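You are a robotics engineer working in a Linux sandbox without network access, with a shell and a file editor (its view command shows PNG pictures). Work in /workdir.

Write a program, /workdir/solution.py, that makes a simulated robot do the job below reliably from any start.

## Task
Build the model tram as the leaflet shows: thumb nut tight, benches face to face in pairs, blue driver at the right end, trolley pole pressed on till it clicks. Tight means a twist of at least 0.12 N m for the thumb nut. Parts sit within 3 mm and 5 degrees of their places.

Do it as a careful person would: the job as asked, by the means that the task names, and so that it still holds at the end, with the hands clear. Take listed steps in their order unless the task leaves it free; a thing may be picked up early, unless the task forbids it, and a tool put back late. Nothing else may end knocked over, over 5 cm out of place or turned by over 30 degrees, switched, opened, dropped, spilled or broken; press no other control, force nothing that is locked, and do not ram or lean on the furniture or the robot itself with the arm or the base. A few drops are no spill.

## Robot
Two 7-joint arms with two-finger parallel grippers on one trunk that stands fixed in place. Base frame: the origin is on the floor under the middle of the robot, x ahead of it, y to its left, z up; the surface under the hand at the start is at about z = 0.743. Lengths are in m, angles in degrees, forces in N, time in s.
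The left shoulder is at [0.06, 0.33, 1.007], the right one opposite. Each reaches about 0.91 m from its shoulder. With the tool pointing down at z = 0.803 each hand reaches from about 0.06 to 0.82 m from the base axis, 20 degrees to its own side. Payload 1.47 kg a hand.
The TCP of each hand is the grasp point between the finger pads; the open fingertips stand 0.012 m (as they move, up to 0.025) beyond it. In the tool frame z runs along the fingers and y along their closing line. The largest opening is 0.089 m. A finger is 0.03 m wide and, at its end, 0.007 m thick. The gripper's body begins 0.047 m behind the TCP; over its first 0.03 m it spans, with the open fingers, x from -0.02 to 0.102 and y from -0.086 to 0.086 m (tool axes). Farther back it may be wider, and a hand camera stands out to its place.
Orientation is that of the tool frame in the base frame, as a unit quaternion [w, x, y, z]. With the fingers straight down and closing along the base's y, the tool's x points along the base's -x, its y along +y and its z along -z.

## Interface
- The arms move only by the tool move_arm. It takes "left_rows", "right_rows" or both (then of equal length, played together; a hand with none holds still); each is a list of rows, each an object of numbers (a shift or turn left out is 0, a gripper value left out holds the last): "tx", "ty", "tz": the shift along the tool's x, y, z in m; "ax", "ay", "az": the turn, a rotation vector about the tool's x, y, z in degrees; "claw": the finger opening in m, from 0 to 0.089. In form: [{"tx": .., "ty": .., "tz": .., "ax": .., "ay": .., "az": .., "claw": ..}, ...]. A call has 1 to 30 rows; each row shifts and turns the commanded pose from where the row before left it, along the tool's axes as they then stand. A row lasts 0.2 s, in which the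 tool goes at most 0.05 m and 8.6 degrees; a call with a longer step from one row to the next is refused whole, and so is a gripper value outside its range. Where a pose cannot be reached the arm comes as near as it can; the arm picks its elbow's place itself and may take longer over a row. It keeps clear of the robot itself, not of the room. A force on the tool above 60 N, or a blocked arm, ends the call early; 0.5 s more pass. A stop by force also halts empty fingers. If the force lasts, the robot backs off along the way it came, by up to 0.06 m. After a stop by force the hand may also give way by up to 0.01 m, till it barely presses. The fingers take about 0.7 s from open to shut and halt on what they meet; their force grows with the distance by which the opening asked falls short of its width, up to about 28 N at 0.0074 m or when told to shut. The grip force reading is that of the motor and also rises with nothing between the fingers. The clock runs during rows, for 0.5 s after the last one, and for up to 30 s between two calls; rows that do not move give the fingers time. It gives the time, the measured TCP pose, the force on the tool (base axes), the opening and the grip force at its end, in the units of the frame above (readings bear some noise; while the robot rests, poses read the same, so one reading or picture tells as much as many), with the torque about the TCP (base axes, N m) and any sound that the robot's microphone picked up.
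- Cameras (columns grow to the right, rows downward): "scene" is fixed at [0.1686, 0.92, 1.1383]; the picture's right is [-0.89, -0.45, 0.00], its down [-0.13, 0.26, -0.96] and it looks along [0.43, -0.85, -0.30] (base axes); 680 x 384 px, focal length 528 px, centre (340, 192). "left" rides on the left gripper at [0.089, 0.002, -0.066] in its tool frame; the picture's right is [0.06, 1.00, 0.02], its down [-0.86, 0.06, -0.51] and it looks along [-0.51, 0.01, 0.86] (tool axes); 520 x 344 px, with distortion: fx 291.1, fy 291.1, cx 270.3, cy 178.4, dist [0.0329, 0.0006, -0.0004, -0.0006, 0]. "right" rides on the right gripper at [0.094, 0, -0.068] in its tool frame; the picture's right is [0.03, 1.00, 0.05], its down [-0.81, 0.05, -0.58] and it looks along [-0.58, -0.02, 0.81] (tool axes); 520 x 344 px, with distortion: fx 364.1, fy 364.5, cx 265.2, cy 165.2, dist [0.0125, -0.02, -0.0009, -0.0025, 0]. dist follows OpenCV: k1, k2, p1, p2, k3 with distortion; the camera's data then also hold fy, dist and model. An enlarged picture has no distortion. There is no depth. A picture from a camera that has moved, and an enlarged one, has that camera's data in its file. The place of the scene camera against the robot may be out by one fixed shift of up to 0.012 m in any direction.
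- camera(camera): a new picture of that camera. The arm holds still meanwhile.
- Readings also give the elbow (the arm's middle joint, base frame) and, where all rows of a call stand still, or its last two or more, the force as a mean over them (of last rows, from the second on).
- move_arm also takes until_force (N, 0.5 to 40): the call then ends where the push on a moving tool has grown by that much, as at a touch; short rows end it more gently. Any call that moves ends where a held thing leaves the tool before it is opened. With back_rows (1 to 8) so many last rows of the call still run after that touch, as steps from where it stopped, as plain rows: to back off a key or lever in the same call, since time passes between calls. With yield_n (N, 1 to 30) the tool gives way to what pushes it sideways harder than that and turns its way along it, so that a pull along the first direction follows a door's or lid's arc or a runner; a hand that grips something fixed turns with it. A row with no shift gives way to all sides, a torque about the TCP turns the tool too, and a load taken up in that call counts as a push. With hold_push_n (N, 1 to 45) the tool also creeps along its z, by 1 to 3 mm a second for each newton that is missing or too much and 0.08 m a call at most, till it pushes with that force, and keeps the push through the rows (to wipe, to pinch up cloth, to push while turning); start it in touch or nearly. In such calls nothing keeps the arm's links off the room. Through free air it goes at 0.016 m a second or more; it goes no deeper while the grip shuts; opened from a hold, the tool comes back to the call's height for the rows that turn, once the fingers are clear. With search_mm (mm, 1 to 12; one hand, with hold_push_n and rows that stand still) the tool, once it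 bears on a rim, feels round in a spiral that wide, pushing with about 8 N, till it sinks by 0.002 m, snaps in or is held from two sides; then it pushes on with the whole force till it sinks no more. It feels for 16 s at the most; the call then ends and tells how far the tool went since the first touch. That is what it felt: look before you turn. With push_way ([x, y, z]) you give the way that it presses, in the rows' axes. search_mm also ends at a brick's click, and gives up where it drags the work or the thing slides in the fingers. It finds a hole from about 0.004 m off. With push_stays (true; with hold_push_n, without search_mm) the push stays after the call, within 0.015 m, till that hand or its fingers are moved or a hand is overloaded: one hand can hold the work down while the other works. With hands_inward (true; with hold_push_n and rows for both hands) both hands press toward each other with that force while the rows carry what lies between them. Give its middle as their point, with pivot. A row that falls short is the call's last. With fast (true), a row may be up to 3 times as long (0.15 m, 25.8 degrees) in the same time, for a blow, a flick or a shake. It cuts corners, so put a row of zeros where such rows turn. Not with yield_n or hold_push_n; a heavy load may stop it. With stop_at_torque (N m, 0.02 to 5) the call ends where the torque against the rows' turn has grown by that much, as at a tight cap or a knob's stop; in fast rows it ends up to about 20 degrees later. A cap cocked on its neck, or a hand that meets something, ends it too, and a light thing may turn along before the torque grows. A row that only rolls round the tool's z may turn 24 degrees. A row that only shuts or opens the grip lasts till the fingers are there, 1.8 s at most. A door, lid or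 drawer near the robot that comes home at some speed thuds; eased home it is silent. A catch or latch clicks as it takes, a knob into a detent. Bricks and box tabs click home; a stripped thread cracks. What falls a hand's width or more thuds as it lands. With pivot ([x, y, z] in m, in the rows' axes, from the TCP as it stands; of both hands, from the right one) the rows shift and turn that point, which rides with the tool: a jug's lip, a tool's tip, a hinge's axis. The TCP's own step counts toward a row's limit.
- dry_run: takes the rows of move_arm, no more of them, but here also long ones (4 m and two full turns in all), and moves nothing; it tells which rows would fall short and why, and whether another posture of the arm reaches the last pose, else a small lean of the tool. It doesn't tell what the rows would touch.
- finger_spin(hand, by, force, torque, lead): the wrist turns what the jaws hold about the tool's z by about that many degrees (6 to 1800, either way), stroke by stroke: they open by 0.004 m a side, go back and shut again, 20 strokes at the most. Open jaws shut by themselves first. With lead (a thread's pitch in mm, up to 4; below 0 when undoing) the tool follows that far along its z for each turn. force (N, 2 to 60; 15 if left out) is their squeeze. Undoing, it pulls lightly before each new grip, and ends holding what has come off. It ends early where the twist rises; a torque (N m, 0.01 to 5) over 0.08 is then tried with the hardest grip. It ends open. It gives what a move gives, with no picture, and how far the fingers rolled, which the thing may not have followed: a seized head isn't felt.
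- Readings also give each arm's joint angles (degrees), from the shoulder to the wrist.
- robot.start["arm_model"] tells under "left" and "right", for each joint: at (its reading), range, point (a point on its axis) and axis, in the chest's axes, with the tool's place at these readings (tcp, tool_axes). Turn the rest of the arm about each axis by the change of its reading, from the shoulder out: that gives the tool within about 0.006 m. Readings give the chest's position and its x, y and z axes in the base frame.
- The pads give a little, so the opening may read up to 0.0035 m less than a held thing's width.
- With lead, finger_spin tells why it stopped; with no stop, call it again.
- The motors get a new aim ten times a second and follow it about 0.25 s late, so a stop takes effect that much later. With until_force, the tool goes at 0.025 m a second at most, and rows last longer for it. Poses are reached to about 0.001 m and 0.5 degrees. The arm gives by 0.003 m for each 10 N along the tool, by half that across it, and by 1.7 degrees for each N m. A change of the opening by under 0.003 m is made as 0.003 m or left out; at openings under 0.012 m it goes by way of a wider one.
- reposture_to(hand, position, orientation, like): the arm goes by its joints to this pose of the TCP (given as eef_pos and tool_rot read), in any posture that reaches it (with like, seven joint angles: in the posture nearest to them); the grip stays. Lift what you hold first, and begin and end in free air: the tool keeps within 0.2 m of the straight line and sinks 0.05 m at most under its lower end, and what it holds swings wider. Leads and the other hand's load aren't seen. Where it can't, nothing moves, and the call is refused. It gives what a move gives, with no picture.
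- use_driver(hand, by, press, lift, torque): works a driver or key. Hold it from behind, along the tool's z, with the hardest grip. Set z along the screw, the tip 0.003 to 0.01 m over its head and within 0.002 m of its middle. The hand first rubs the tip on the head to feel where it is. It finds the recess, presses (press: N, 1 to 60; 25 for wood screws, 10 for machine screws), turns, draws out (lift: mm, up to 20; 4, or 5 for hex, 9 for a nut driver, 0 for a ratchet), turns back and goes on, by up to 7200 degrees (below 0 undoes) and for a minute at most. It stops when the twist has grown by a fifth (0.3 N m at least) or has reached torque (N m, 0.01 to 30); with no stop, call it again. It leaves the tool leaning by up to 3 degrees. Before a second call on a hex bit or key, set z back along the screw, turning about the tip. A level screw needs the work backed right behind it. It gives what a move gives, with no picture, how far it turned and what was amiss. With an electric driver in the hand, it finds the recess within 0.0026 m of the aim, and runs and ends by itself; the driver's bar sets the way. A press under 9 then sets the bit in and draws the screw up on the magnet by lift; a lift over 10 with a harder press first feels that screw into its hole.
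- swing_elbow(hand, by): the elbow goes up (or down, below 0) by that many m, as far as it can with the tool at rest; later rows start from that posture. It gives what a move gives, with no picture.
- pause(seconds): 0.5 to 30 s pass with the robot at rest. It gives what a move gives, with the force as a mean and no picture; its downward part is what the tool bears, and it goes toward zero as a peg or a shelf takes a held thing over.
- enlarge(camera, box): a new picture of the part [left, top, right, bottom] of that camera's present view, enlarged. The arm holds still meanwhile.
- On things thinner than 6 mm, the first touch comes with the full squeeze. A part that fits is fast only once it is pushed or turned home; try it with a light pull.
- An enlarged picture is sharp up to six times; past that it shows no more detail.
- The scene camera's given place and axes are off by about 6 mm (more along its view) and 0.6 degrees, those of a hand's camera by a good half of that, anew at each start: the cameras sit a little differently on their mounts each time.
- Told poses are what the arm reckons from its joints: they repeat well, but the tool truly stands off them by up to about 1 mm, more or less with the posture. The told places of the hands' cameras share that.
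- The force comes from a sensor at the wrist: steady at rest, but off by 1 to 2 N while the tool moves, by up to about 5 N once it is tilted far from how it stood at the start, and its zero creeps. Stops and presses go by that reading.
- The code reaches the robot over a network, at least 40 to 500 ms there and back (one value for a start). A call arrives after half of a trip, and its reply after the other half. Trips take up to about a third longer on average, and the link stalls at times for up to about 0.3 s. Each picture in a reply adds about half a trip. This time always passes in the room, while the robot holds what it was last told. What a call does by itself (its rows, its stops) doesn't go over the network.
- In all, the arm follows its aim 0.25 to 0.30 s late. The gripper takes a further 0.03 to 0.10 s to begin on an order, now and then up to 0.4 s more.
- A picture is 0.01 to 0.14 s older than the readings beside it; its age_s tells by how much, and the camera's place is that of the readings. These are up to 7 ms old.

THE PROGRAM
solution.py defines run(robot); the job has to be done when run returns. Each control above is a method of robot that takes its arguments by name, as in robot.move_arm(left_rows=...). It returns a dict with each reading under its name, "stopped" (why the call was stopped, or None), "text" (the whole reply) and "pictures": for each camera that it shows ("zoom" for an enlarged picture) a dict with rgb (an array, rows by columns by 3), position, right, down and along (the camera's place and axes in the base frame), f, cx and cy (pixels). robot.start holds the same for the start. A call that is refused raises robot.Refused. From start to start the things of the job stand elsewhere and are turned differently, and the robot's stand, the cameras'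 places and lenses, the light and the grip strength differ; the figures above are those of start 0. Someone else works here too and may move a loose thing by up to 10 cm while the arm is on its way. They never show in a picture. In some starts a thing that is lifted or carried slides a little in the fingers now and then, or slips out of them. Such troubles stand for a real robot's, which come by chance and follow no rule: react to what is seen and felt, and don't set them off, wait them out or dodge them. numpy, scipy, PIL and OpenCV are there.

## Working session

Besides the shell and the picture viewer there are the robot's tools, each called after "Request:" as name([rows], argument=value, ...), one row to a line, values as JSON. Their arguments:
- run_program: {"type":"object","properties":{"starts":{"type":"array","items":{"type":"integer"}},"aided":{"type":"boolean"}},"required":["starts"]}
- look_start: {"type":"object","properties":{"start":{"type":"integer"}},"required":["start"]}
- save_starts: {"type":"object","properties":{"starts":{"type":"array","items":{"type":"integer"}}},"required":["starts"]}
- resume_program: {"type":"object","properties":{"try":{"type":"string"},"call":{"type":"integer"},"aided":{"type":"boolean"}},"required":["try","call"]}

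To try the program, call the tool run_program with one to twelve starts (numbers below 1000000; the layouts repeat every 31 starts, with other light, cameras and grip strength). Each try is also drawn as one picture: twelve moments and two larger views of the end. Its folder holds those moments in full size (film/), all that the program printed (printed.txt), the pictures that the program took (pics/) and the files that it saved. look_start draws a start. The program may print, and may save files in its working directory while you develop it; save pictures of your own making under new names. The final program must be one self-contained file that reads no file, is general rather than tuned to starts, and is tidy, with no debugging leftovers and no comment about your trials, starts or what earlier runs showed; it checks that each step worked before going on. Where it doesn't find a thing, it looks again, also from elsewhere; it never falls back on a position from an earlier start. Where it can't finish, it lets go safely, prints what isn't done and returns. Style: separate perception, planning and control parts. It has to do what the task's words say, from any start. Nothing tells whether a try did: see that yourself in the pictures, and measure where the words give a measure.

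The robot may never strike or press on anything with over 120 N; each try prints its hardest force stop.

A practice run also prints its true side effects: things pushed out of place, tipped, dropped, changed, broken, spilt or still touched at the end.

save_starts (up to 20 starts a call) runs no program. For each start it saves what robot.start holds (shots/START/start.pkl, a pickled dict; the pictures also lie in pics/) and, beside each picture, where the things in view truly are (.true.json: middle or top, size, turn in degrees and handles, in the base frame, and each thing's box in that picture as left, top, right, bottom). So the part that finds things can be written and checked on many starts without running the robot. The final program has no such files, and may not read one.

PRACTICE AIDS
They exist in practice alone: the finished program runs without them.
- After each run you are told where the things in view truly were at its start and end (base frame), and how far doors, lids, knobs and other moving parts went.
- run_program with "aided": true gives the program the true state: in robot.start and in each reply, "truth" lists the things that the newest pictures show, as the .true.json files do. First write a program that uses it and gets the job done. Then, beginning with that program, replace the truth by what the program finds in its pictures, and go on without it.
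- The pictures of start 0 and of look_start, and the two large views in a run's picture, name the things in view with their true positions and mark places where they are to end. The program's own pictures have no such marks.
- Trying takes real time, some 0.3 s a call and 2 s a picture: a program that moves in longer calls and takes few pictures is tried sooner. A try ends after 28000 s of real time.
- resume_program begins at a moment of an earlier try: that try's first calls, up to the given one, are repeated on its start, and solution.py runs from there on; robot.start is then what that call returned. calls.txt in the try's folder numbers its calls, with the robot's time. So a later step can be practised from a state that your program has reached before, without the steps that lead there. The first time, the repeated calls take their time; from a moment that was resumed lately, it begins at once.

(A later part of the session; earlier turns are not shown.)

```bash
cd /workdir; cat src/d_detect.py src/d_fallen.py
```

```text
# ======================================================================================
# Perception: recognising the things in a picture
# ======================================================================================

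def grown(mask, pixels):
    return cv2.dilate(mask.astype(np.uint8), np.ones((2 * pixels + 1,) * 2, np.uint8)) > 0


def stout(mask, pixels):
    """The parts of a mask that are thicker than some pixels each way."""
    return grown(~grown(~mask, pixels), pixels)


def silhouette(view, pixels):
    """The mask of the convex hull of some pixels."""
    mask = np.zeros(view.size[::-1], np.uint8)
    if len(pixels):
        cv2.fillConvexPoly(mask, cv2.convexHull(pixels.clip(-5000, 5000).astype(np.int32)), 1)
    return mask > 0


def pixel_grid(low, high, cell):
    return np.stack(np.meshgrid(*[np.arange(a, b + cell, cell) for a, b in zip(low, high)]), -1)


class Sketch:
    """A coarse drawing of the paints that a body would show in a view, and a ring around them."""

    def __init__(self, view, body, others=(), cells=36):
        corners = view.project(body.hull).clip(-2000, 2500)
        self.cell = max(1.0, 2 * body.shape.radius / max(view.pixel_size(body.middle), 0.02) / cells)
        self.grid = pixel_grid(corners.min(0) - 3 * self.cell, corners.max(0) + 3 * self.cell, self.cell)
        _, _, paint, owner = cast([body, *others], view.eye, view.rays(self.grid.reshape(-1, 2)))
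        self.paint, owner = paint.reshape(self.grid.shape[:2]), owner.reshape(self.grid.shape[:2])
        self.inside = owner == 0
        self.ring = grown(self.inside, 3) & ~grown(self.inside, 1)


class Evidence:
    """How well each paint would explain each pixel of a view, beside what is known to be there."""
    WARMER = np.float32([0.6, 0.15, -0.79])

    def __init__(self, view, known):
        self.view = view
        self.match = self._match_paints()
        fingers = [silhouette(view, view.project(apply(finger.pose, solid.points)))
                   for finger in view.fingers for solid in finger.shape.solids]
        self.open = ~grown(np.any(fingers, 0), int(view.f / 50))
        self.table = stout(self.open & (self.match[0] > 0.5), 2)
        ground = [np.argwhere(self.table)[:, ::-1], *[view.project(body.hull) for body in known if body.kind != 'leaflet']]
        self.within = ~grown(~silhouette(view, np.vstack(ground)), 2)
        self.explain(known)

    def _match_paints(self):
        rgb = cv2.GaussianBlur(self.view.soft, (0, 0), min(1.5, self.view.f / 1200))
        rgb *= (COLOURS['table'] / self.view.green).astype(np.float32)
        green = np.float32(COLOURS['table'])
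        share = rgb @ green / (green @ green)
        cast_off = rgb - share[..., None] * green
        off_green = norm(cast_off - 0.65 * dot(cast_off, self.WARMER) * self.WARMER) / (1.2 + 0.045 * norm(rgb))
        if (off_green < 0.6).mean() > 0.05:
            exposure = np.clip(np.median(share[off_green < 0.6]), 0.5, 2)
            rgb, share = rgb / exposure, share / exposure
        hue, light = tint(rgb), lightness(rgb)
        match = [1 / (1 + off_green ** 6 + (share / 1.9) ** 12 + (0.33 / (share + 0.01)) ** 8)]
        lit_table = match[0] / (1 + (0.55 / (share + 0.01)) ** 10)
        for paint_hue, paint_light in zip(TINTS[1:], LIGHTNESSES[1:]):
            depth = np.clip(hue @ paint_hue / (paint_hue @ paint_hue + 1e-6), 0.5, 1.4)
            miss = norm((hue - depth[..., None] * paint_hue) / (0.17 + np.array([0.12, 0.33]) * norm(paint_hue))) ** 2
            lighter = light - paint_light
            miss += (lighter / np.where(lighter > 0, 0.55, 0.95)) ** 2
            match.append((1 - lit_table) / (1 + (miss / 2) ** 2))
        return np.array(match, np.float32)

    def explain(self, known):
        """Works out which pixels the table and the known bodies leave unexplained."""
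        view, self.known = self.view, known
        grid = pixel_grid((0, 0), view.size, 3)
        depth, _, paint, owner = cast(self.known, view.eye, view.rays(grid.reshape(-1, 2)))
        rows, columns = ((np.arange(n) + 1) // 3 for n in view.size[::-1])
        self.depth, paint, owner = (a.reshape(grid.shape[:2])[rows][:, columns] for a in (depth, paint, owner))
        slack = int(np.clip(view.f / 250, 2, 8))
        expected = np.max([self.match[p] * grown(paint == p, slack) for p in np.unique(paint)], 0)
        printed = [number for number, body in enumerate(self.known) if body.kind == 'leaflet']
        expected[grown(np.isin(owner, printed), 3 * slack)] = 1
        self.covered = grown(owner >= 0, slack)
        explained = np.where(self.covered, np.maximum(np.minimum(1, 2.5 * expected), self.match[0]), expected)
        self.strange = (1 - explained) * self.open
        seeming = 0.4 * (1 - self.match[0]) + 0.6 * self.match
        self.gain = (seeming * self.strange + (1.4 * self.match - 1) * explained * ~self.covered) * self.open
        self.lead = self.gain + (self.match - expected) * explained * self.covered * self.open

    def blurred_lead(self, paints, spot, blur):
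        lead = np.zeros_like(self.lead)
        for paint in np.unique(paints):
            lead[paint] = cv2.blur(self.lead[paint], (int(3 * blur / self.view.pixel_size(spot)) | 1,) * 2)
        return lead

    def blobs(self):
        """The pixels of each unexplained patch on the table, the largest first."""
        mask = self.within & (self.strange > 0.5)
        mask = cv2.morphologyEx(mask.astype(np.uint8), cv2.MORPH_CLOSE, np.ones((3, 3), np.uint8))
        labels = cv2.connectedComponents(mask)[1]
        kept = labels[stout(mask > 0, int(np.clip(self.view.f / 200, 2, 12)))]
        return sorted((np.argwhere(labels == k)[:, ::-1] for k in np.unique(kept)), key=len, reverse=True)

    def main_blobs(self):
        """The blobs that show whole, or in the middle of the picture."""
        return [blob for blob in self.blobs() if self.wholeness(blob) > 0.9 or self.view.shows(blob, self.view.size / 3).any()]

    def sharpness(self, blob):
        """The share of a blob's free border that is a sharp edge; it is small for a shadow."""
        mask, light = self.mask(blob), np.log(cv2.GaussianBlur(self.view.soft, (0, 0), 1) + 10)
        edges = grown(np.hypot(*[norm(slope) for slope in np.gradient(light, axis=(0, 1))]) > 0.085, 3)
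        border = grown(mask, 1) & (mask == 0) & ~grown(self.covered, 4)
        return (edges & border).sum() / (border.sum() + 10)

    def mask(self, blob):
        mask = np.zeros_like(self.strange)
        mask[blob[:, 1], blob[:, 0]] = 1
        return mask

    def wholeness(self, blob):
        """The share of a blob's border that is not cut off by a finger or by the picture's edge."""
        mask = np.pad(self.mask(blob), 5)
        return np.pad(self.open, 5)[grown(mask, 5) & ~grown(mask, 4)].mean()

    def is_worth_a_look(self, blob, spot):
        """Whether a blob is whole, of a part's size at least, and still unexplained."""
        area = self.strange[blob[:, 1], blob[:, 0]].sum()
        return area > 0.4 * len(blob) and area * self.view.pixel_size(spot) ** 2 > 60 and self.wholeness(blob) > 0.8

    def denies(self, body):
        """Whether a body should show, but does not."""
        score, shown = self.rate(body)
        if shown > 0.9 and body.kind == 'stray':
            return self.strange[silhouette(self.view, self.view.project(body.hull))].mean() < 0.17
        return shown > 0.9 and score < 0.3

    def levels(self, blob, table_level):
        """The heights of the level surfaces that lie behind a blob."""
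        rays = self.view.rays(blob[::1 + len(blob) // 300])
        depth, normal, _, owner = cast(self.known, self.view.eye, rays)
        heights = np.where(owner < 0, table_level, self.view.eye[2] + depth * rays[:, 2])[normal[:, 2] > 0.99]
        values, counts = np.unique(heights.round(1), return_counts=True)
        return [values[k] for k in np.argsort(-counts)[:3] if counts[k] > 0.1 * len(heights)] or [table_level]

    def _cells(self, image, grid, cell):
        image = cv2.blur(image, (int(cell) | 1,) * 2)
        return self.view.sample(grid, image) * self.view.shows(grid)

    def slide(self, body, blob, cache):
        """The body slid along its level to where it best explains a blob, and its score there."""
        view, sketch = self.view, Sketch(self.view, body)
        key = round(sketch.cell, 1)
        if key not in cache:
            grid = pixel_grid(blob.min(0) - 44 * sketch.cell, blob.max(0) + 44 * sketch.cell, sketch.cell)
            cache[key] = grid, *(self._cells(image, grid, sketch.cell) for image in (self.mask(blob), self.strange)), {}
        grid, own, strange, gains = cache[key]

        def summed(image, mask):
            return cv2.matchTemplate(image, mask.astype(np.float32), cv2.TM_CCORR)

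        area = max(sketch.inside.sum(), 1)
        score = -0.4 * summed(strange, sketch.ring) / max(sketch.ring.sum(), 1)
        for paint in np.unique(sketch.paint[sketch.inside]):
            if paint not in gains:
                gains[paint] = self._cells(self.gain[paint], grid, sketch.cell)
            score += summed(gains[paint], sketch.inside & (sketch.paint == paint)) / area
        covered = summed(own, sketch.inside)
        score = np.where(covered < 0.1 * area, -1, score + 0.4 * covered / max(own.sum(), 1))
        row, column = np.unravel_index(score.argmax(), score.shape)
        middle = view.on_level(view.project(body.middle) + grid[row, column] - sketch.grid[0, 0], body.middle[2])
        return score.max(), body.at(shift(*(middle - body.middle)) @ body.pose)

    def beside(self, body):
        return [other for other in self.known if not body.is_same(other)]

    def rate(self, body):
        """How well a body's paints match what shows of it, and which share of it shows."""
        sketch = Sketch(self.view, body, self.beside(body), 64)
        pixels = np.clip(np.rint(sketch.grid).astype(int), 0, self.view.size - 1)
        at = pixels[..., 1], pixels[..., 0]
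        shown = self.view.shows(sketch.grid) & self.open[at]
        inside, ring = sketch.inside & shown, sketch.ring & shown
        if not inside.any():
            return 0.0, 0.0
        match = self.match[(sketch.paint, *at)]
        agree = 0.4 + 0.6 * match - 1.4 * self.match[0][at] * (1 - match)
        score = agree[inside].mean() - 0.4 * self.strange[at][ring].sum() / max(ring.sum(), 1)
        return score, inside.sum() / Sketch(self.view, body, (), 64).inside.sum()


def coverage(view, body, blob):
    """The share of a blob that lies within a body's outline."""
    return silhouette(view, view.project(body.hull))[blob[:, 1], blob[:, 0]].mean()


class Sighting:
    """A guess at a body, fitted to views and judged by its edges and its paints."""

    def __init__(self, evidences, body, freedom=None, reach=None):
        if freedom is None:
            freedom = RESTING if body.pose[2, 2] > 0.999 else LYING
        self.fit = Fit(body, [evidence.view for evidence in evidences], evidences[0].beside(body), freedom,
                       reach or max(3.0, 0.08 * body.shape.radius))
        self.body = self.fit.body
        paints, shown = np.array([evidence.rate(self.body) for evidence in evidences]).T
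        self.paints, self.shown = paints @ shown / (shown.sum() + 1e-6), shown.max()
        self.score = (self.paints + self.fit.quality) / 2
        self.is_sound = self.shown > 0.5 and self.score > (0.5 if body.kind in VARIANTS else 0.62)


def guesses(evidence, blob, kinds, levels):
    """Bodies that rest in their usual way and may explain a blob, with their scores, the best first."""
    view, cache, found = evidence.view, {}, []
    for kind, level in itertools.product(kinds, levels):
        for up in usual_ups(kind):
            height = Body(kind, resting(kind, up, 0, Z * level)).middle[2]
            spot = np.r_[view.on_level(blob.mean(0), height)[:2], level]
            sketch = Sketch(view, Body(kind, resting(kind, up, 45, spot)))
            if sketch.inside.sum() * sketch.cell ** 2 > 5 * len(blob):
                continue

            def tried(yaw, spot):
                return *evidence.slide(Body(kind, resting(kind, up, yaw, spot)), blob, cache), yaw

            full = 30 if kind in ROUND else 360 if kind in ONE_WAY else 180
            coarse = [tried(yaw, spot) for yaw in range(0, full, 6 if kind == 'pole' else 20)]
            peaks = [c for k, c in enumerate(coarse) if c[0] >= max(coarse[k - 1][0], coarse[(k + 1) % len(coarse)][0])]
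            for best in sorted(peaks, key=lambda c: -c[0])[:2]:
                for step in (8, 3) if best[0] > 0.1 else ():
                    there = np.r_[best[1].middle[:2], level]
                    best = max((tried(best[2] + k * step, there) for k in (-1, 0, 1)), key=lambda c: c[0])
                found.append(best[:2])
    return sorted(found, key=lambda guess: -guess[0])


def identify(evidence, blob, kinds, table_level):
    """The bodies that best explain a blob: one thing, or the rack with what stands in it."""
    def merit(sighting):
        return sighting.score + 0.25 * min(0.8, coverage(evidence.view, sighting.body, blob))

    sightings = []
    for _, guess in guesses(evidence, blob, kinds, evidence.levels(blob, table_level))[:6]:
        variants = [Sighting([evidence], Body(guess.kind, guess.pose, shape), reach=7) for shape in VARIANTS.get(guess.kind, ())]
        sightings += variants or [Sighting([evidence], guess)]
    best = max((sighting for sighting in sightings if sighting.is_sound), key=merit, default=None)
    return best.body.members() if best and merit(best) > 0.8 else []


def recognise(evidence, kinds, table_level):
    """The bodies that a view leaves unexplained; each then counts as known in it."""
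    found, barren = [], set()
    while len(found) < 8 and len(barren) < 5:
        blobs = [blob for blob in evidence.main_blobs() if tuple(blob[0]) not in barren]
        if not blobs:
            break
        bodies = identify(evidence, blobs[0], kinds, table_level)
        bodies = [body for body in bodies if not any(body.is_same(other) for other in evidence.known)]
        if not bodies:
            barren.add(tuple(blobs[0][0]))
            continue
        found += bodies
        evidence.explain(evidence.known + bodies)
    return found


def find_again(evidence, body):
    """The best sighting of a large body that may have been pushed away and turned."""
    tries = [(2, body)]
    for blob in evidence.blobs()[:2]:
        cache = {}
        tries += [evidence.slide(body.at(body.pose @ turn(Z * yaw)), blob, cache) for yaw in range(-60, 61, 4)]
    return max((Sighting([evidence], moved) for _, moved in sorted(tries, key=lambda t: -t[0])[:5]), key=lambda s: s.score)


def stray(view, blob, level):
    """A body that stands for a blob which is none of the known things."""
    centre, size, yaw = cv2.minAreaRect(view.on_level(blob, level)[:, :2].astype(np.float32))
    shape = Shape([block(size[0] + 1, size[1] + 1, (0, min(60, 5 + 1.5 * min(size))), 'wood')])
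    return Body('stray', shift(*centre, level) @ turn(Z * yaw), shape)


def mark_strength(view, body, others):
    """How much the marked strip of a body differs from the plain one; None where they do not show."""
    colours = []
    for xs, y, zs in MARKS[body.kind]:
        points = apply(body.pose, [(x, y, z) for x in xs for z in zs])
        pixels = view.project(points)
        depth = cast([body, *others, *view.fingers], view.eye, unit(points - view.eye))[0]
        seen = view.shows(pixels, 2) & (depth > norm(points - view.eye) - 2.5)
        if seen.sum() < 15:
            return None
        colours.append(view.sample(pixels[None, seen])[0].mean(0))
    return norm(tint(colours[0]) - tint(colours[1]))


def swivelled(view, pole):
    """The pole's pose, turned about its round base till its rod lies on what shows as brass."""
    poses = np.array([pole.pose @ turn(Z * angle) for angle in np.arange(-20, 20, 0.25)])
    pixels = view.project(apply_each(poses @ POLE_ROD, np.outer(range(6, 66), Z)))
    red, _, blue = np.moveaxis(np.log(view.soft + 4), -1, 0)
    brass = cv2.GaussianBlur(np.clip(5 * (red - blue) - 1, 0, 1), (0, 0), 0.8 / view.pixel_size(pole.middle))
    sums = view.sample(pixels, brass)[:, view.shows(pixels, 6).all(0)].sum(1)
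    return poses[sums.argmax()] if sums.max() > 2 + np.median(sums) else pole.pose


def straight_edge(points):
    """The frame in the middle of the longest line of points across the robot's front."""
    def lined_up(yaw):
        local = apply(turn(Z * -yaw), points)
        depth = np.sort(local[:, 0])
        start = depth[np.argmax(np.searchsorted(depth, depth + 14) - np.arange(len(depth)))]
        return local[np.abs(local[:, 0] - start - 7) <= 7]

    yaw = max(np.arange(-50, 50, 0.5), key=lambda yaw: len(lined_up(yaw)) - lined_up(yaw)[:, 0].std() * 5)
    return turn(Z * yaw) @ shift(*np.median(lined_up(yaw), 0))


class Table:
    """The table's height and outline, and the leaflet on it, as far as wide views have shown them."""

    def __init__(self, level):
        self.level, self.shots, self.leaflet = level, [], None
        self.frame, self.low, self.high = shift(250), np.array([0, -500]), np.array([600, 500])

    def add(self, evidence):
        bare = stout(evidence.table, 6)
        border, rim = bare & grown(~np.pad(bare, 1), 1)[1:-1, 1:-1], bare & grown(~bare & evidence.open, 1)
        self.shots.append((evidence.view, evidence.table.astype(np.uint8), {'border': border, 'rim': rim}))

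    def _points(self, which):
        points = np.vstack([view.on_level(np.argwhere(masks[which])[:, ::-1], self.level) for view, _, masks in self.shots])
        points = points[norm(points[:, :2]) < 1500]
        return points[np.unique(np.rint(points / 5), axis=0, return_index=True)[1]]

    def _showed(self, points):
        """Whether the table's top showed at any point of each row of points."""
        return np.any([view.sample(view.project(points), bare) * view.shows(view.project(points))
                       for view, bare, _ in self.shots], (0, 2))

    def outline(self):
        rim = self._points('rim')
        self.frame = straight_edge(rim[rim[:, 0] < 600])
        local = apply(inv(self.frame), self._points('border'))
        self.low, self.high = np.r_[0, local[:, 1].min()], local[:, :2].max(0)
        rim = rim[self.edge_gap(rim) > 60]
        before_leaflet = rim[~self._showed(rim[:, None] + np.outer(range(30, 180, 10), X))]
        self.leaflet = self._leaflet(straight_edge(before_leaflet)) if len(before_leaflet) > 30 else None

    def _leaflet(self, frame):
        """The leaflet with its lower edge in a frame; it reaches both ways to where the table showed."""
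        ys = np.arange(-480, 481, 2)
        bare = ys[self._showed(apply(frame, [[(x, y, 0) for x in (20, 30, 40)] for y in ys]))]
        return Body('leaflet', frame, leaflet_shape((bare[bare < 0].max(initial=ys[0]), bare[bare > 0].min(initial=ys[-1]))))

    def wall_gap(self, points):
        """How far points are from the lines of the side and back edges, where walls may stand."""
        local = apply(inv(self.frame), points)
        return np.minimum((self.high - local[..., :2]).min(-1), local[..., 1] - self.low[1])

    def edge_gap(self, points):
        return np.minimum(self.wall_gap(points), apply(inv(self.frame), points)[..., 0])


# ======================================================================================
# Perception: finding a part that may lie any way, as after a fall
# ======================================================================================

class Portraits:
    """What shows of a part from directions all around: evenly spread points, their paints, and its area."""

    def __init__(self, kind):
        shape, rises = SHAPES[kind], np.degrees(np.arcsin(np.linspace(-0.997, 0.997, 300)))
        frames = np.array([turn(Z * 137.5 * k) @ turn(Y * (90 - rise)) for k, rise in enumerate(rises)])[:, :3, :3]
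        cell, shots = shape.radius / 32, []
        grid = pixel_grid((-36 * cell,) * 2, (36 * cell,) * 2, cell).reshape(-1, 2)
        for frame in frames:
            eye, rays = shape.middle + 280 * frame[:, 2], unit(grid @ frame[:, :2].T - 280 * frame[:, 2])
            depth, _, paint = shape.cast(eye, rays)
            hits = np.flatnonzero(np.isfinite(depth))
            some = hits[np.linspace(0, len(hits) - 1, 120).astype(int)]
            shots.append((eye + rays[some] * depth[some, None], paint[some], len(hits) * cell ** 2))
        self.shape, self.directions = shape, frames[:, :, 2]
        self.points, self.paints, self.areas = map(np.array, zip(*shots))

    def explained_areas(self, poses, view, lead):
        """How much more of a view the part would explain at each pose, given each paint's lead in each pixel."""
        toward_eye = (view.eye - apply_each(poses, self.shape.middle[None])) @ poses[:, :3, :3]
        shot = (toward_eye[:, 0] @ self.directions.T).argmax(1)
        pixels = view.project(apply_each(poses, self.points[shot]))
        column, row = np.moveaxis(np.clip(np.rint(pixels), 0, view.size - 1).astype(int), -1, 0)
        return (lead[self.paints[shot], row, column] * view.shows(pixels)).mean(1) * self.areas[shot]


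@functools.cache
def portraits_of(kind):
    return Portraits(kind)


def centred(shape, middles, turns):
    """The poses of a shape with its middle at some points."""
    poses = np.tile(np.eye(4), (len(middles), 1, 1))
    poses[:, :3, :3], poses[:, :3, 3] = turns.as_matrix(), middles - turns.apply(shape.middle)
    return poses


def likely_poses(evidences, kind, spot, spread):
    """Lets many random poses around a spot climb to where they explain most; returns the best ones, all different."""
    portraits, shape, random = portraits_of(kind), SHAPES[kind], np.random.default_rng(0)
    turns = Rotation.from_quat(random.normal(size=(3000, 4)))
    middles = spot + random.uniform(-spread, spread, (len(turns), 3)) * (1, 1, 0.5)
    for scale, kept in zip(np.geomspace(1, 0.08, 14), np.geomspace(600, 60, 14).astype(int)):
        stride, count = scale * (4 + shape.radius / 12), 6000 // len(turns)
        steps = random.normal(size=(count, len(turns), 6)) * (np.arange(count) > 0)[:, None, None]
        parent = np.tile(np.arange(len(turns)), count)
        middles = middles[parent] + stride * steps[..., :3].reshape(-1, 3)
        turns = Rotation.from_rotvec(0.25 * scale * steps[..., 3:].reshape(-1, 3)) * turns[parent]
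        poses = centred(shape, middles, turns)
        scores = sum(portraits.explained_areas(poses, evidence.view, evidence.blurred_lead(shape.paints, spot, stride / 2))
                     for evidence in evidences).reshape(count, -1)
        best = np.argsort(-scores.max(0))[:kept]
        best += scores.argmax(0)[best] * scores.shape[1]
        middles, turns = middles[best], turns[best]
    distinct = []
    for pose in centred(shape, middles, turns):
        if not any(norm(gap(pose @ likeness, other, shape.middle)) < 25 for other in distinct for likeness in likenesses(kind)):
            distinct.append(pose)
    return distinct[:8]


def find_in_any_pose(evidences, kind, spot, spread):
    """The part that views from several sides show near a spot and that is not known yet, or None."""
    def is_real(sighting):
        parts = [other for other in evidences[0].known if other.kind not in FIXTURES]
        return sighting.is_sound and not any(sighting.body.is_same(part) or sighting.body.penetrates(part) for part in parts)

    def best_of(poses):
        sightings = [Sighting(evidences, Body(kind, pose), ANY_POSE / 2) for pose in poses]
        return max(sightings, key=lambda sighting: sighting.score + is_real(sighting))

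    pose, middle = best_of(likely_poses(evidences, kind, spot, spread)).body.pose, SHAPES[kind].middle
    best = best_of([pose @ shift(*middle) @ turn(half_turn) @ shift(*-middle) for half_turn in 180 * np.eye(4, 3)] + [pose])
    return best.body if is_real(best) else None


def clues(evidence, kind, table):
    """The spots where a view best suggests a part of some kind, with the share of it that each would make up."""
    view, shape = evidence.view, SHAPES[kind]
    lead = np.maximum(evidence.lead[np.unique(shape.paints)].max(0), 0) * evidence.within
    pixel = view.pixel_size(view.on_level(view.centre, table.level))
    share = cv2.GaussianBlur(lead, (0, 0), 0.35 * np.sqrt(np.median(portraits_of(kind).areas)) / pixel)
    found = []
    while len(found) < 4 and share.max() > 0.1:
        _, strength, _, (column, row) = cv2.minMaxLoc(share)
        distance = min(evidence.depth[row, column], norm(view.on_level((column, row), table.level) - view.eye))
        found.append((strength, view.eye + view.rays((column, row)) * (distance - 10)))
        cv2.circle(share, (column, row), int((shape.radius + 10) / pixel), 0, -1)
    return [(strength, spot) for strength, spot in found if table.edge_gap(spot) > -10]
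```

```bash
cd /workdir; cat src/b_kit.py
```

```text
# ======================================================================================
# The kit: what the things look like, where they can be held, and where they belong
# ======================================================================================

COLOURS = {
    'table': (67, 85, 66), 'red': (115, 40, 37), 'blue': (33, 49, 90), 'brown': (70, 42, 26),
    'yellow': (125, 86, 13), 'cream': (170, 162, 140), 'brass': (90, 65, 10), 'wood': (140, 108, 72),
    'black': (36, 36, 34), 'grey': (89, 90, 90), 'steel': (105, 105, 98), 'cobble': (100, 94, 85),
    'kerb': (46, 43, 38), 'white': (150, 146, 135), 'skin': (115, 90, 62), 'finger': (30, 29, 25),
    'stripe': (75, 48, 22),
}
PAINT = {name: number for number, name in enumerate(COLOURS)}
ENDS = (-1, 1)
ALONG_X, ALONG_Y = turn((0, 90, 0)), turn((-90, 0, 0))


def plinth_solids():
    solids = [block(260, 110, (0, 11.99), 'kerb'), block(260, 110, (11.97, 12), 'cobble'),
              block(60, (-55.4, -54), (1.5, 10), 'brass'), block(26, 20, (12, 40), 'black'),
              lathe([(6, 40), (6, 62.5), (4, 64)], 'steel')]
    for y in (-15, 15):
        solids.append(block(260, 2.6, (12, 15), 'kerb', (0, y)))
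        for x, way in itertools.product((-32, 32), ENDS):
            solids.append(Solid([(x + way * dx, y + dy, z) for dy in (-3, 3) for dx, z in
                                 ((5.2, 15), (5.2, 16.5), (11, 22.5), (14, 22.5), (14, 15))], 'black'))
    return solids


def wheelset_solids():
    solids = [rod(21.8, (12.5, 17.5), 'black', sides=20), rod(21.8, (-17.5, -12.5), 'black', sides=20),
              rod(12, 25, 'grey'), rod(4, 52, 'steel')]
    return [solid.moved(ALONG_Y) for solid in solids]


def truck_solids():
    solids = [block(108, 50, (16, 20), 'black'), rod(6.8, (16, 20))]
    for end in ENDS:
        solids += [block(108, 5.3, (0, 16), 'black', (0, end * 22.35)), rod(6, (20, 24.5), 'black', (end * 39, 0)),
                   lathe([(6, 24.5), (4, 26)], 'steel', (end * 39, 0))]
    return solids


def floor_solids():
    solids = [block(220, 58, (0, 3), 'red'), block(220, 58, (3, 8), 'wood'), rod(6.6, (0, 8))]
    for end in ENDS:
        solids += [block(16.8, 24.8, (3, 8), at=(end * 24, 0)), block(16.8, 24.8, (3, 8), at=(end * 54, 0)),
                   rod(12.8, (3, 8), at=(end * 74, 0)), block(22.7, 48.7, (3, 8), at=(end * 95, 0)),
                   block(132.7, 10.7, (3, 8), at=(0, end * 21)), rod(6.6, (0, 8), at=(end * 39, 0))]
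    return solids


def nut_solids():
    return [rod(12, (0, 4), 'brass'), rod(20.76, (4, 13), 'brass', sides=12).moved(turn(Z * 15)), rod(6.6, (0, 13))]


def bench_solids():
    return [block(15.7, 23.8, (0.8, 12.7), 'brown'), block((-7.8, -4.3), 23.7, (12.7, 28.4), 'brown'),
            block((-4.3, 7.7), 22.9, (12.7, 14.6), 'red'), block(12, 20, (0, 0.8), 'brown')]


def figure_solids(paint):
    return [lathe([(12, 0), (12, 22.3), (5.4, 27.3)], paint), lathe([(11.9, 35.6), (9.2, 39)], paint),
            lathe([(5.2, 27.3), (9, 29.9), (10.4, 32.5), (9, 35.6)], 'skin')]


def side_solids():
    wall = (-3, 1)
    return [block(132, 10, (0, 4.8), 'yellow'), block(132, wall, (4.8, 26.5), 'yellow'),
            block(132, wall, (48, 56), 'cream'), block(132, (-3.4, -2), (22.5, 26.3), 'stripe'),
            *[block(4.8, wall, (26.5, 48), 'cream', (post * 21.2, 0)) for post in range(-3, 4)]]


def cab_solids():
    front = (7, 11)
    solids = [block(22, 48, (0, 4), 'yellow'), block(front, 48, (0, 26.5), 'yellow'),
              block(front, 48, (48, 56), 'cream'), block((11, 11.4), 48, (22, 25.5), 'stripe'),
              rod(9, (11, 12.5), 'brass').moved(shift(z=15) @ ALONG_X)]
    for end in ENDS:
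        wall = (0, end * 22)
        solids += [block(22, 4, (0, 26.5), 'yellow', wall), block(22, 4, (48, 56), 'cream', wall),
                   block(front, 4, (26.5, 48), 'cream', wall), block((-11, -7), 4, (26.5, 48), 'cream', wall),
                   block(front, 4, (26.5, 48), 'cream', (0, end * 8))]
    return solids


def roof_solids():
    plug = np.vstack([block(198, 33.7, (0, 6)).points, block(202.7, 38.3, (2.6, 6)).points])
    return [Solid(plug, 'grey'), block(224, 55.8, (6, 13), 'grey'), block(135, 29, (13, 20.6), 'cream'),
            block(139, 32.3, (20.6, 22.6), 'grey'), lathe([(5.7, 22.6), (5.7, 29.5), (3.8, 31)], 'brass'),
            *[block(12.6, 26.5, (8, 13), at=(end * 94, 0)) for end in ENDS]]


def box_solids():
    return [block(11.9, 25.8, (0, 16.2), 'red'), block(12.1, 20.2, (5.4, 14.5), 'white')]


POLE_BASE_HEIGHT = 14.5
POLE_ROD = shift(z=13.25) @ turn((0, -61.2, 0))


def pole_solids():
    return [lathe([(24, 0.1), (24, 11.3), (23.2, 13), (5, 15)], 'black', sides=24),
            rod(2.1, (3, 69.1), 'brass', sides=12).moved(POLE_ROD),
            rod(5.9, 2.2, 'brass', sides=12).moved(POLE_ROD @ shift(z=69.1) @ ALONG_Y)]


RACK_SLOTS = [shift(0, end * 22, 4) for end in ENDS]


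def rack_solids():
    return [block(150, 76, (0, 9), 'wood'), *[block(132.6, 10.6, (0, 5)).moved(slot) for slot in RACK_SLOTS]]


def leaflet_shape(ys):
    """The sloping leaflet as a flight of steps; its lower edge runs along y."""
    return Shape([block((x, 210), ys, (0, 1.7 * (x + 10)), 'white') for x in range(0, 170, 10)])


def finger_solids():
    """One finger and its links; the origin is at the tip of its pad, z runs toward the tip."""
    links = np.vstack([block(28, (2, 16), (-40, -34)).points, block(28, (-8, 54), (-75, -62)).points])
    return [block(29, (0, 2), (-36, -0.5), 'finger'), block(31, (2, 7.1), (-37, 0), 'finger'),
            block(16, (7.1, 14), (-45, -8.2), 'finger'), Solid(links, 'finger')]


SHAPES = {kind: Shape(solids) for kind, solids in {
    'plinth': plinth_solids(), 'wheelset': wheelset_solids(), 'truck': truck_solids(), 'floor': floor_solids(),
    'nut': nut_solids(), 'bench': bench_solids(), 'driver': figure_solids('blue'),
    'passenger': figure_solids('red'), 'side': side_solids(), 'cab': cab_solids(), 'roof': roof_solids(),
    'box': box_solids(), 'pole': pole_solids(), 'rack': rack_solids(),
    'tray': [block(81, 54, (0, 6), 'wood')], 'peg': [block(40, 44, (0, 7.6), 'wood'), rod(5.6, (7.6, 14.5), 'wood')],
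    'finger': finger_solids(),
}.items()}


def stocked_rack(*ways):
    """The rack with a side in each slot for which a turn is given."""
    sides = [Body('side', slot @ turn(Z * way)) for slot, way in zip(RACK_SLOTS, ways) if way is not None]
    return Assembly([Body('rack', np.eye(4)), *sides])


def scaled(shape, scale):
    return Shape([solid.moved(np.diag([scale, scale, 1, 1])) for solid in shape.solids])


SHAPES['full rack'] = stocked_rack(0, 180)
VARIANTS = {
    'full rack': [stocked_rack(*ways) for ways in itertools.product((0, 180), repeat=2)],
    'rack': [stocked_rack(*ways) for ways in itertools.product((0, 180, None), repeat=2) if None in ways],
    **{kind: [scaled(SHAPES[kind], scale) for scale in (0.88, 0.94, 1, 1.06, 1.12)] for kind in ('tray', 'peg')},
}
COUNTS = {'plinth': 1, 'floor': 1, 'roof': 1, 'side': 2, 'rack': 1, 'full rack': 1, 'truck': 1, 'tray': 1, 'cab': 2,
          'peg': 1, 'wheelset': 2, 'pole': 1, 'bench': 4, 'box': 2, 'nut': 1, 'driver': 1, 'passenger': 1}
FIXTURES = ('leaflet', 'rack', 'tray', 'peg', 'stray')
FIGURES = ('driver', 'passenger')
ROUND = ('nut', *FIGURES)
ONE_WAY = ('bench', 'side', 'cab', 'pole')
SQUAT = ('nut', 'bench', 'box')

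# The directions of a fallen part that may point up, in the order of how hard it is to right the part from there.
LYING_UPS = {
    'truck': [Y, unit(0.24 * Y - Z)], 'floor': [-Z], 'roof': [unit(0.59 * Y - Z)], 'nut': [X, -Z], 'driver': [X],
    'passenger': [X], 'bench': [-X, Y, -Y, X], 'cab': [X, -X, Y, -Y, -Z], 'box': [Y, X, -Z],
    'side': [unit(Y - 0.04 * Z), unit(-Y - 0.08 * Z)],
    'pole': [*[unit(np.array([0.17, end, 0.02])) for end in ENDS], unit(-0.45 * X - 0.89 * Z)],
}


def usual_ups(kind):
    """The directions of a thing that point up while it rests in its usual way."""
    return LYING_UPS[kind][:2] if kind == 'pole' else [Z]


def faces(kind):
    return [Z, *LYING_UPS.get(kind, ())]


def resting(kind, up, yaw, spot):
    """The pose of a thing that rests with its middle over a spot."""
    shape, pose = SHAPES[kind], turn(Z * yaw) @ turn(swing(up, Z))
    return shift(*(spot - np.r_[apply(pose, shape.middle)[:2], apply(pose, shape.hull)[:, 2].min()])) @ pose


def likenesses(kind):
    """The turns that leave a part as it is."""
    if kind in ROUND:
        return [turn(Z * angle) for angle in range(0, 360, 30)]
    if kind == 'wheelset':
        return [turn(Z * end) @ turn(Y * roll) for end in (0, 180) for roll in range(0, 360, 15)]
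    return [np.eye(4)] if kind in ONE_WAY else [np.eye(4), turn(Z * 180)]


def releases(kind, up):
    """The poses, against one at rest, in which a part may be let go, with their costs; squat parts tip home."""
    rest, found = resting(kind, up, 0, np.zeros(3)), {}
    tilts = [20 * end * axis for end in ENDS for axis in (X, Y) if kind in SQUAT]
    for tilt, likeness in itertools.product([np.zeros(3), *tilts], likenesses(kind)):
        pose = turn(tilt) @ rest @ likeness
        pose = shift(z=-Body(kind, pose).hull[:, 2].min()) @ pose
        found.setdefault(tuple(pose[2, :3].round(2)), (norm(tilt) / 4, inv(rest) @ pose))
    return list(found.values())


def at_rest(body, level):
    """A fitted pose, spun level where the part is round, and put on the table where it is all but there."""
    pose, shape = body.pose, body.shape
    if body.kind in ROUND and (body.kind in FIGURES or abs(pose[2, 2]) < 0.9):
        pose = pose @ turn(Z * heading(pose[2]))
    if body.kind == 'wheelset':
        pose = pose @ turn(Y * heading(pose[2, [2, 0]]))
    if apply(pose, shape.hull)[:, 2].min() > level + 2.5:
        return pose
    if pose[2, 2] > 0 and norm(pose[2, :2]) * shape.radius < 1.5:
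        pose = nudge(pose, np.r_[0, 0, 0, swing(pose[:3, 2], Z)], body.middle)
    return shift(z=level - apply(pose, shape.hull)[:, 2].min()) @ pose


def sits_at(body, place):
    """Whether a part is well within the allowed distance and angle of a place."""
    miss = gap(inv(place) @ body.pose, np.eye(4), body.shape.middle)
    counted = (1, 1, 0) if body.kind in ROUND else (1, 0, 1) if body.kind == 'wheelset' else (1, 1, 1)
    return norm(miss[:3]) < 2.5 and norm(miss[3:] * counted) < 4


# Where a face tells a thing's front from its back: the marked strip and a plain one, as (xs, y, zs).
MARKS = {
    'plinth': ((np.linspace(-26, 26, 27), -55, (4, 6, 8)), (np.r_[-100:-40:4, 40:100:4], -55, (4, 6, 8))),
    'side': ((np.linspace(-55, 55, 40), -3, (23.7, 24.7)), (np.linspace(-55, 55, 40), -3, (15, 18))),
}
ABOUT_FACE = {'plinth': turn(Z * 180), 'side': shift(y=-2) @ turn(Z * 180)}

AROUND = [apply(turn(Z * angle), Y) for angle in range(0, 180, 30)]


def across(width, axes, xs=(0,), ys=(0,), zs=(0,)):
    """Where fingers can take a part: the points between the pads, their closing lines, and the width there."""
    return [(np.array(point), axis, width) for *point, axis in itertools.product(xs, ys, zs, axes)]


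PINCHES = {
    'plinth': across(20, [Y], zs=[33]) + across(26, [X], zs=[33]),
    'wheelset': across(52, [Y]) + across(21.8, [X], ys=(-15, 15)),
    'truck': across(50, [Y], (0, -40, 40), zs=(6, 13)) + across(20, [Z], (-44, 44), (-21, 21), [10]),
    'floor': across(58, [Y], (0, -45, 45, -85, 85), zs=[4]) + across(8, [Z], (-74, 74), (-25, 25), [4]),
    'nut': across(20.3, AROUND, zs=(5, 8.5, 12)),
    'bench': across(24, [Y], [-3], zs=[13]) + across(24, [Y], [-6], zs=[19]) + across(24, [Y], [6], zs=[11])
    + across(16, [X], ys=(0, -8, 8), zs=[10]),
    **dict.fromkeys(FIGURES, across(12, AROUND, zs=(17, 21)) + across(39, [Z], zs=[19.5])),
    'side': across(4, [Y], (0, -42, 42), [-1], [47]) + across(10, [Y], (-42, 42), zs=[2.4])
    + across(56, [unit(Z - 0.08 * Y)], (0, -42, 42, -58, 58), [-1], [28]) + across(56, [unit(Z + 0.04 * Y)], (0, -42, 42, -58, 58), zs=[28]),
    'cab': across(48, [Y], zs=(8, 21, 48)) + across(22, [X], ys=(-19, 19), zs=(8, 21, 48)),
    'roof': across(56, [Y], (0, -40, 40, -80, 80), zs=[9]) + across(38.3, [Y], (0, -40, 40), zs=[2.3])
    + across(7, [Z], (-45, 45), (-24, 24), [9.5]) + across(6, AROUND, zs=[28.3]),
    'box': across(26, [Y], zs=[10]) + across(26, [Y], (-4.5, 4.5), zs=(1.5, 14.7)) + across(12, [X], ys=(0, -8, 8), zs=(4, 11)),
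    'pole': [(apply(POLE_ROD, Z * along), (POLE_ROD @ turn(Z * roll))[:3, 1], 2.3)
             for along in (28, 40, 47) for roll in (-55, -25, -8, 0, 8, 25, 55, 90)] + across(24, AROUND, zs=[7]),
}

# The grip from above with which a part is built in: where the fingertips end, and the width along y.
SEATING_GRIPS = {
    'wheelset': ((0, 0, -7), 52), 'truck': ((0, 0, 6), 50), 'floor': ((0, 0, 1.3), 58), 'nut': ((0, 0, 5), 20.3),
    'bench': ((0, 0, 7.5), 24), 'driver': ((7.5, 0, 12), 12), 'passenger': ((7.5, 0, 12), 12),
    'side': ((0, -1, 35), 4), 'cab': ((0, 0, 22), 48), 'roof': ((0, 0, 4), 56), 'box': ((0, 0, 7.5), 26),
    'pole': ((5, 0, 3), 24),
}

# How high above its seat a part stays till it is turned or pressed home.
LOOSE_HEIGHTS = {'nut': 6.2, 'pole': 1.5}

# Free spots on the plinth where a fingertip can hold it down.
PLINTH_CORNERS = list(itertools.product((-123, 123), (-48, 48), [12]))


def is_grip_usable(kind, slip):
    """Whether the fingers still clear a part's neighbours after it slid by a step, in the tool's axes."""
    return abs(slip[0]) < (3.5 if kind in ROUND else 7) and slip[2] > -2 and abs(slip[4]) < 10


def either_way(*edges):
    return list(itertools.product(*[[(edge, slant), (-edge, slant)] for edge, slant in edges]))


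# A foot enters its pocket aslant. Each way of entry lists the edges that lead, in their order, with their slants.
ENTRIES = {
    'bench': either_way((12 * Y, 7), (8 * X, 10)), 'side': either_way((66 * X, 1.5), (-5 * Y, 12)),
    'cab': either_way((24 * Y, 3.5), (11 * X, 8)), 'box': either_way((13 * Y, 6.5), (6 * X, 13)),
    **dict.fromkeys(FIGURES, [((6 * X, 14),), *either_way((6 * Y, 14))]),
}


def slanted(entry, offsets=(0, 0), shares=(1, 1)):
    """A part's pose against its seat, with each leading edge moved outward and dipped by a share of its slant."""
    pose, corner = np.eye(4), np.zeros(3)
    for (edge, slant), offset, share in zip(entry, offsets, shares):
        pose = shift(*offset * unit(edge)) @ pose @ turn(np.cross(Z, unit(edge)) * slant * share)
        corner = corner + edge
    return shift(*corner) @ pose @ shift(*-corner)


@dataclass(eq=False)
class Seat:
    """Where a part belongs: its pose on an earlier part, and how far it slides down into it."""
    name: str
    kind: str
    base: str
    pose: np.ndarray
    depth: float


def facing(x, y, z, way):
    return shift(x, y, z) @ turn(Z * (0 if way > 0 else 180))


# The leaflet's steps in their order; x runs to the right for one who reads the plinth's nameplate.
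SEATS = [
    Seat('left wheelset', 'wheelset', 'plinth', shift(-32, 0, 26), 9),
    Seat('right wheelset', 'wheelset', 'plinth', shift(32, 0, 26), 9),
    Seat('truck', 'truck', 'plinth', shift(z=24), 24),
    Seat('floor', 'floor', 'truck', shift(z=20), 20),
    Seat('thumb nut', 'nut', 'floor', shift(z=8), 12),
    *[Seat(f'bench {number}', 'bench', 'floor', facing(x, 0, 3, way), 5)
      for number, (x, way) in enumerate(((-54, 1), (-24, -1), (24, 1), (54, -1)), 1)],
    Seat('driver', 'driver', 'floor', facing(74, 0, 3, 1), 5),
    Seat('passenger', 'passenger', 'floor', facing(-74, 0, 3, -1), 5),
    Seat('near side', 'side', 'floor', facing(0, -21, 3, 1), 5),
    Seat('far side', 'side', 'floor', facing(0, 21, 3, -1), 5),
    Seat('right cab', 'cab', 'floor', facing(95, 0, 3, 1), 5),
    Seat('left cab', 'cab', 'floor', facing(-95, 0, 3, -1), 5),
    Seat('roof', 'roof', 'floor', shift(z=53), 6),
    Seat('right destination box', 'box', 'roof', shift(94, 0, 8), 5),
    Seat('left destination box', 'box', 'roof', shift(-94, 0, 8), 5),
    Seat('trolley pole', 'pole', 'roof', shift(z=22.6), 8.4),
]
```

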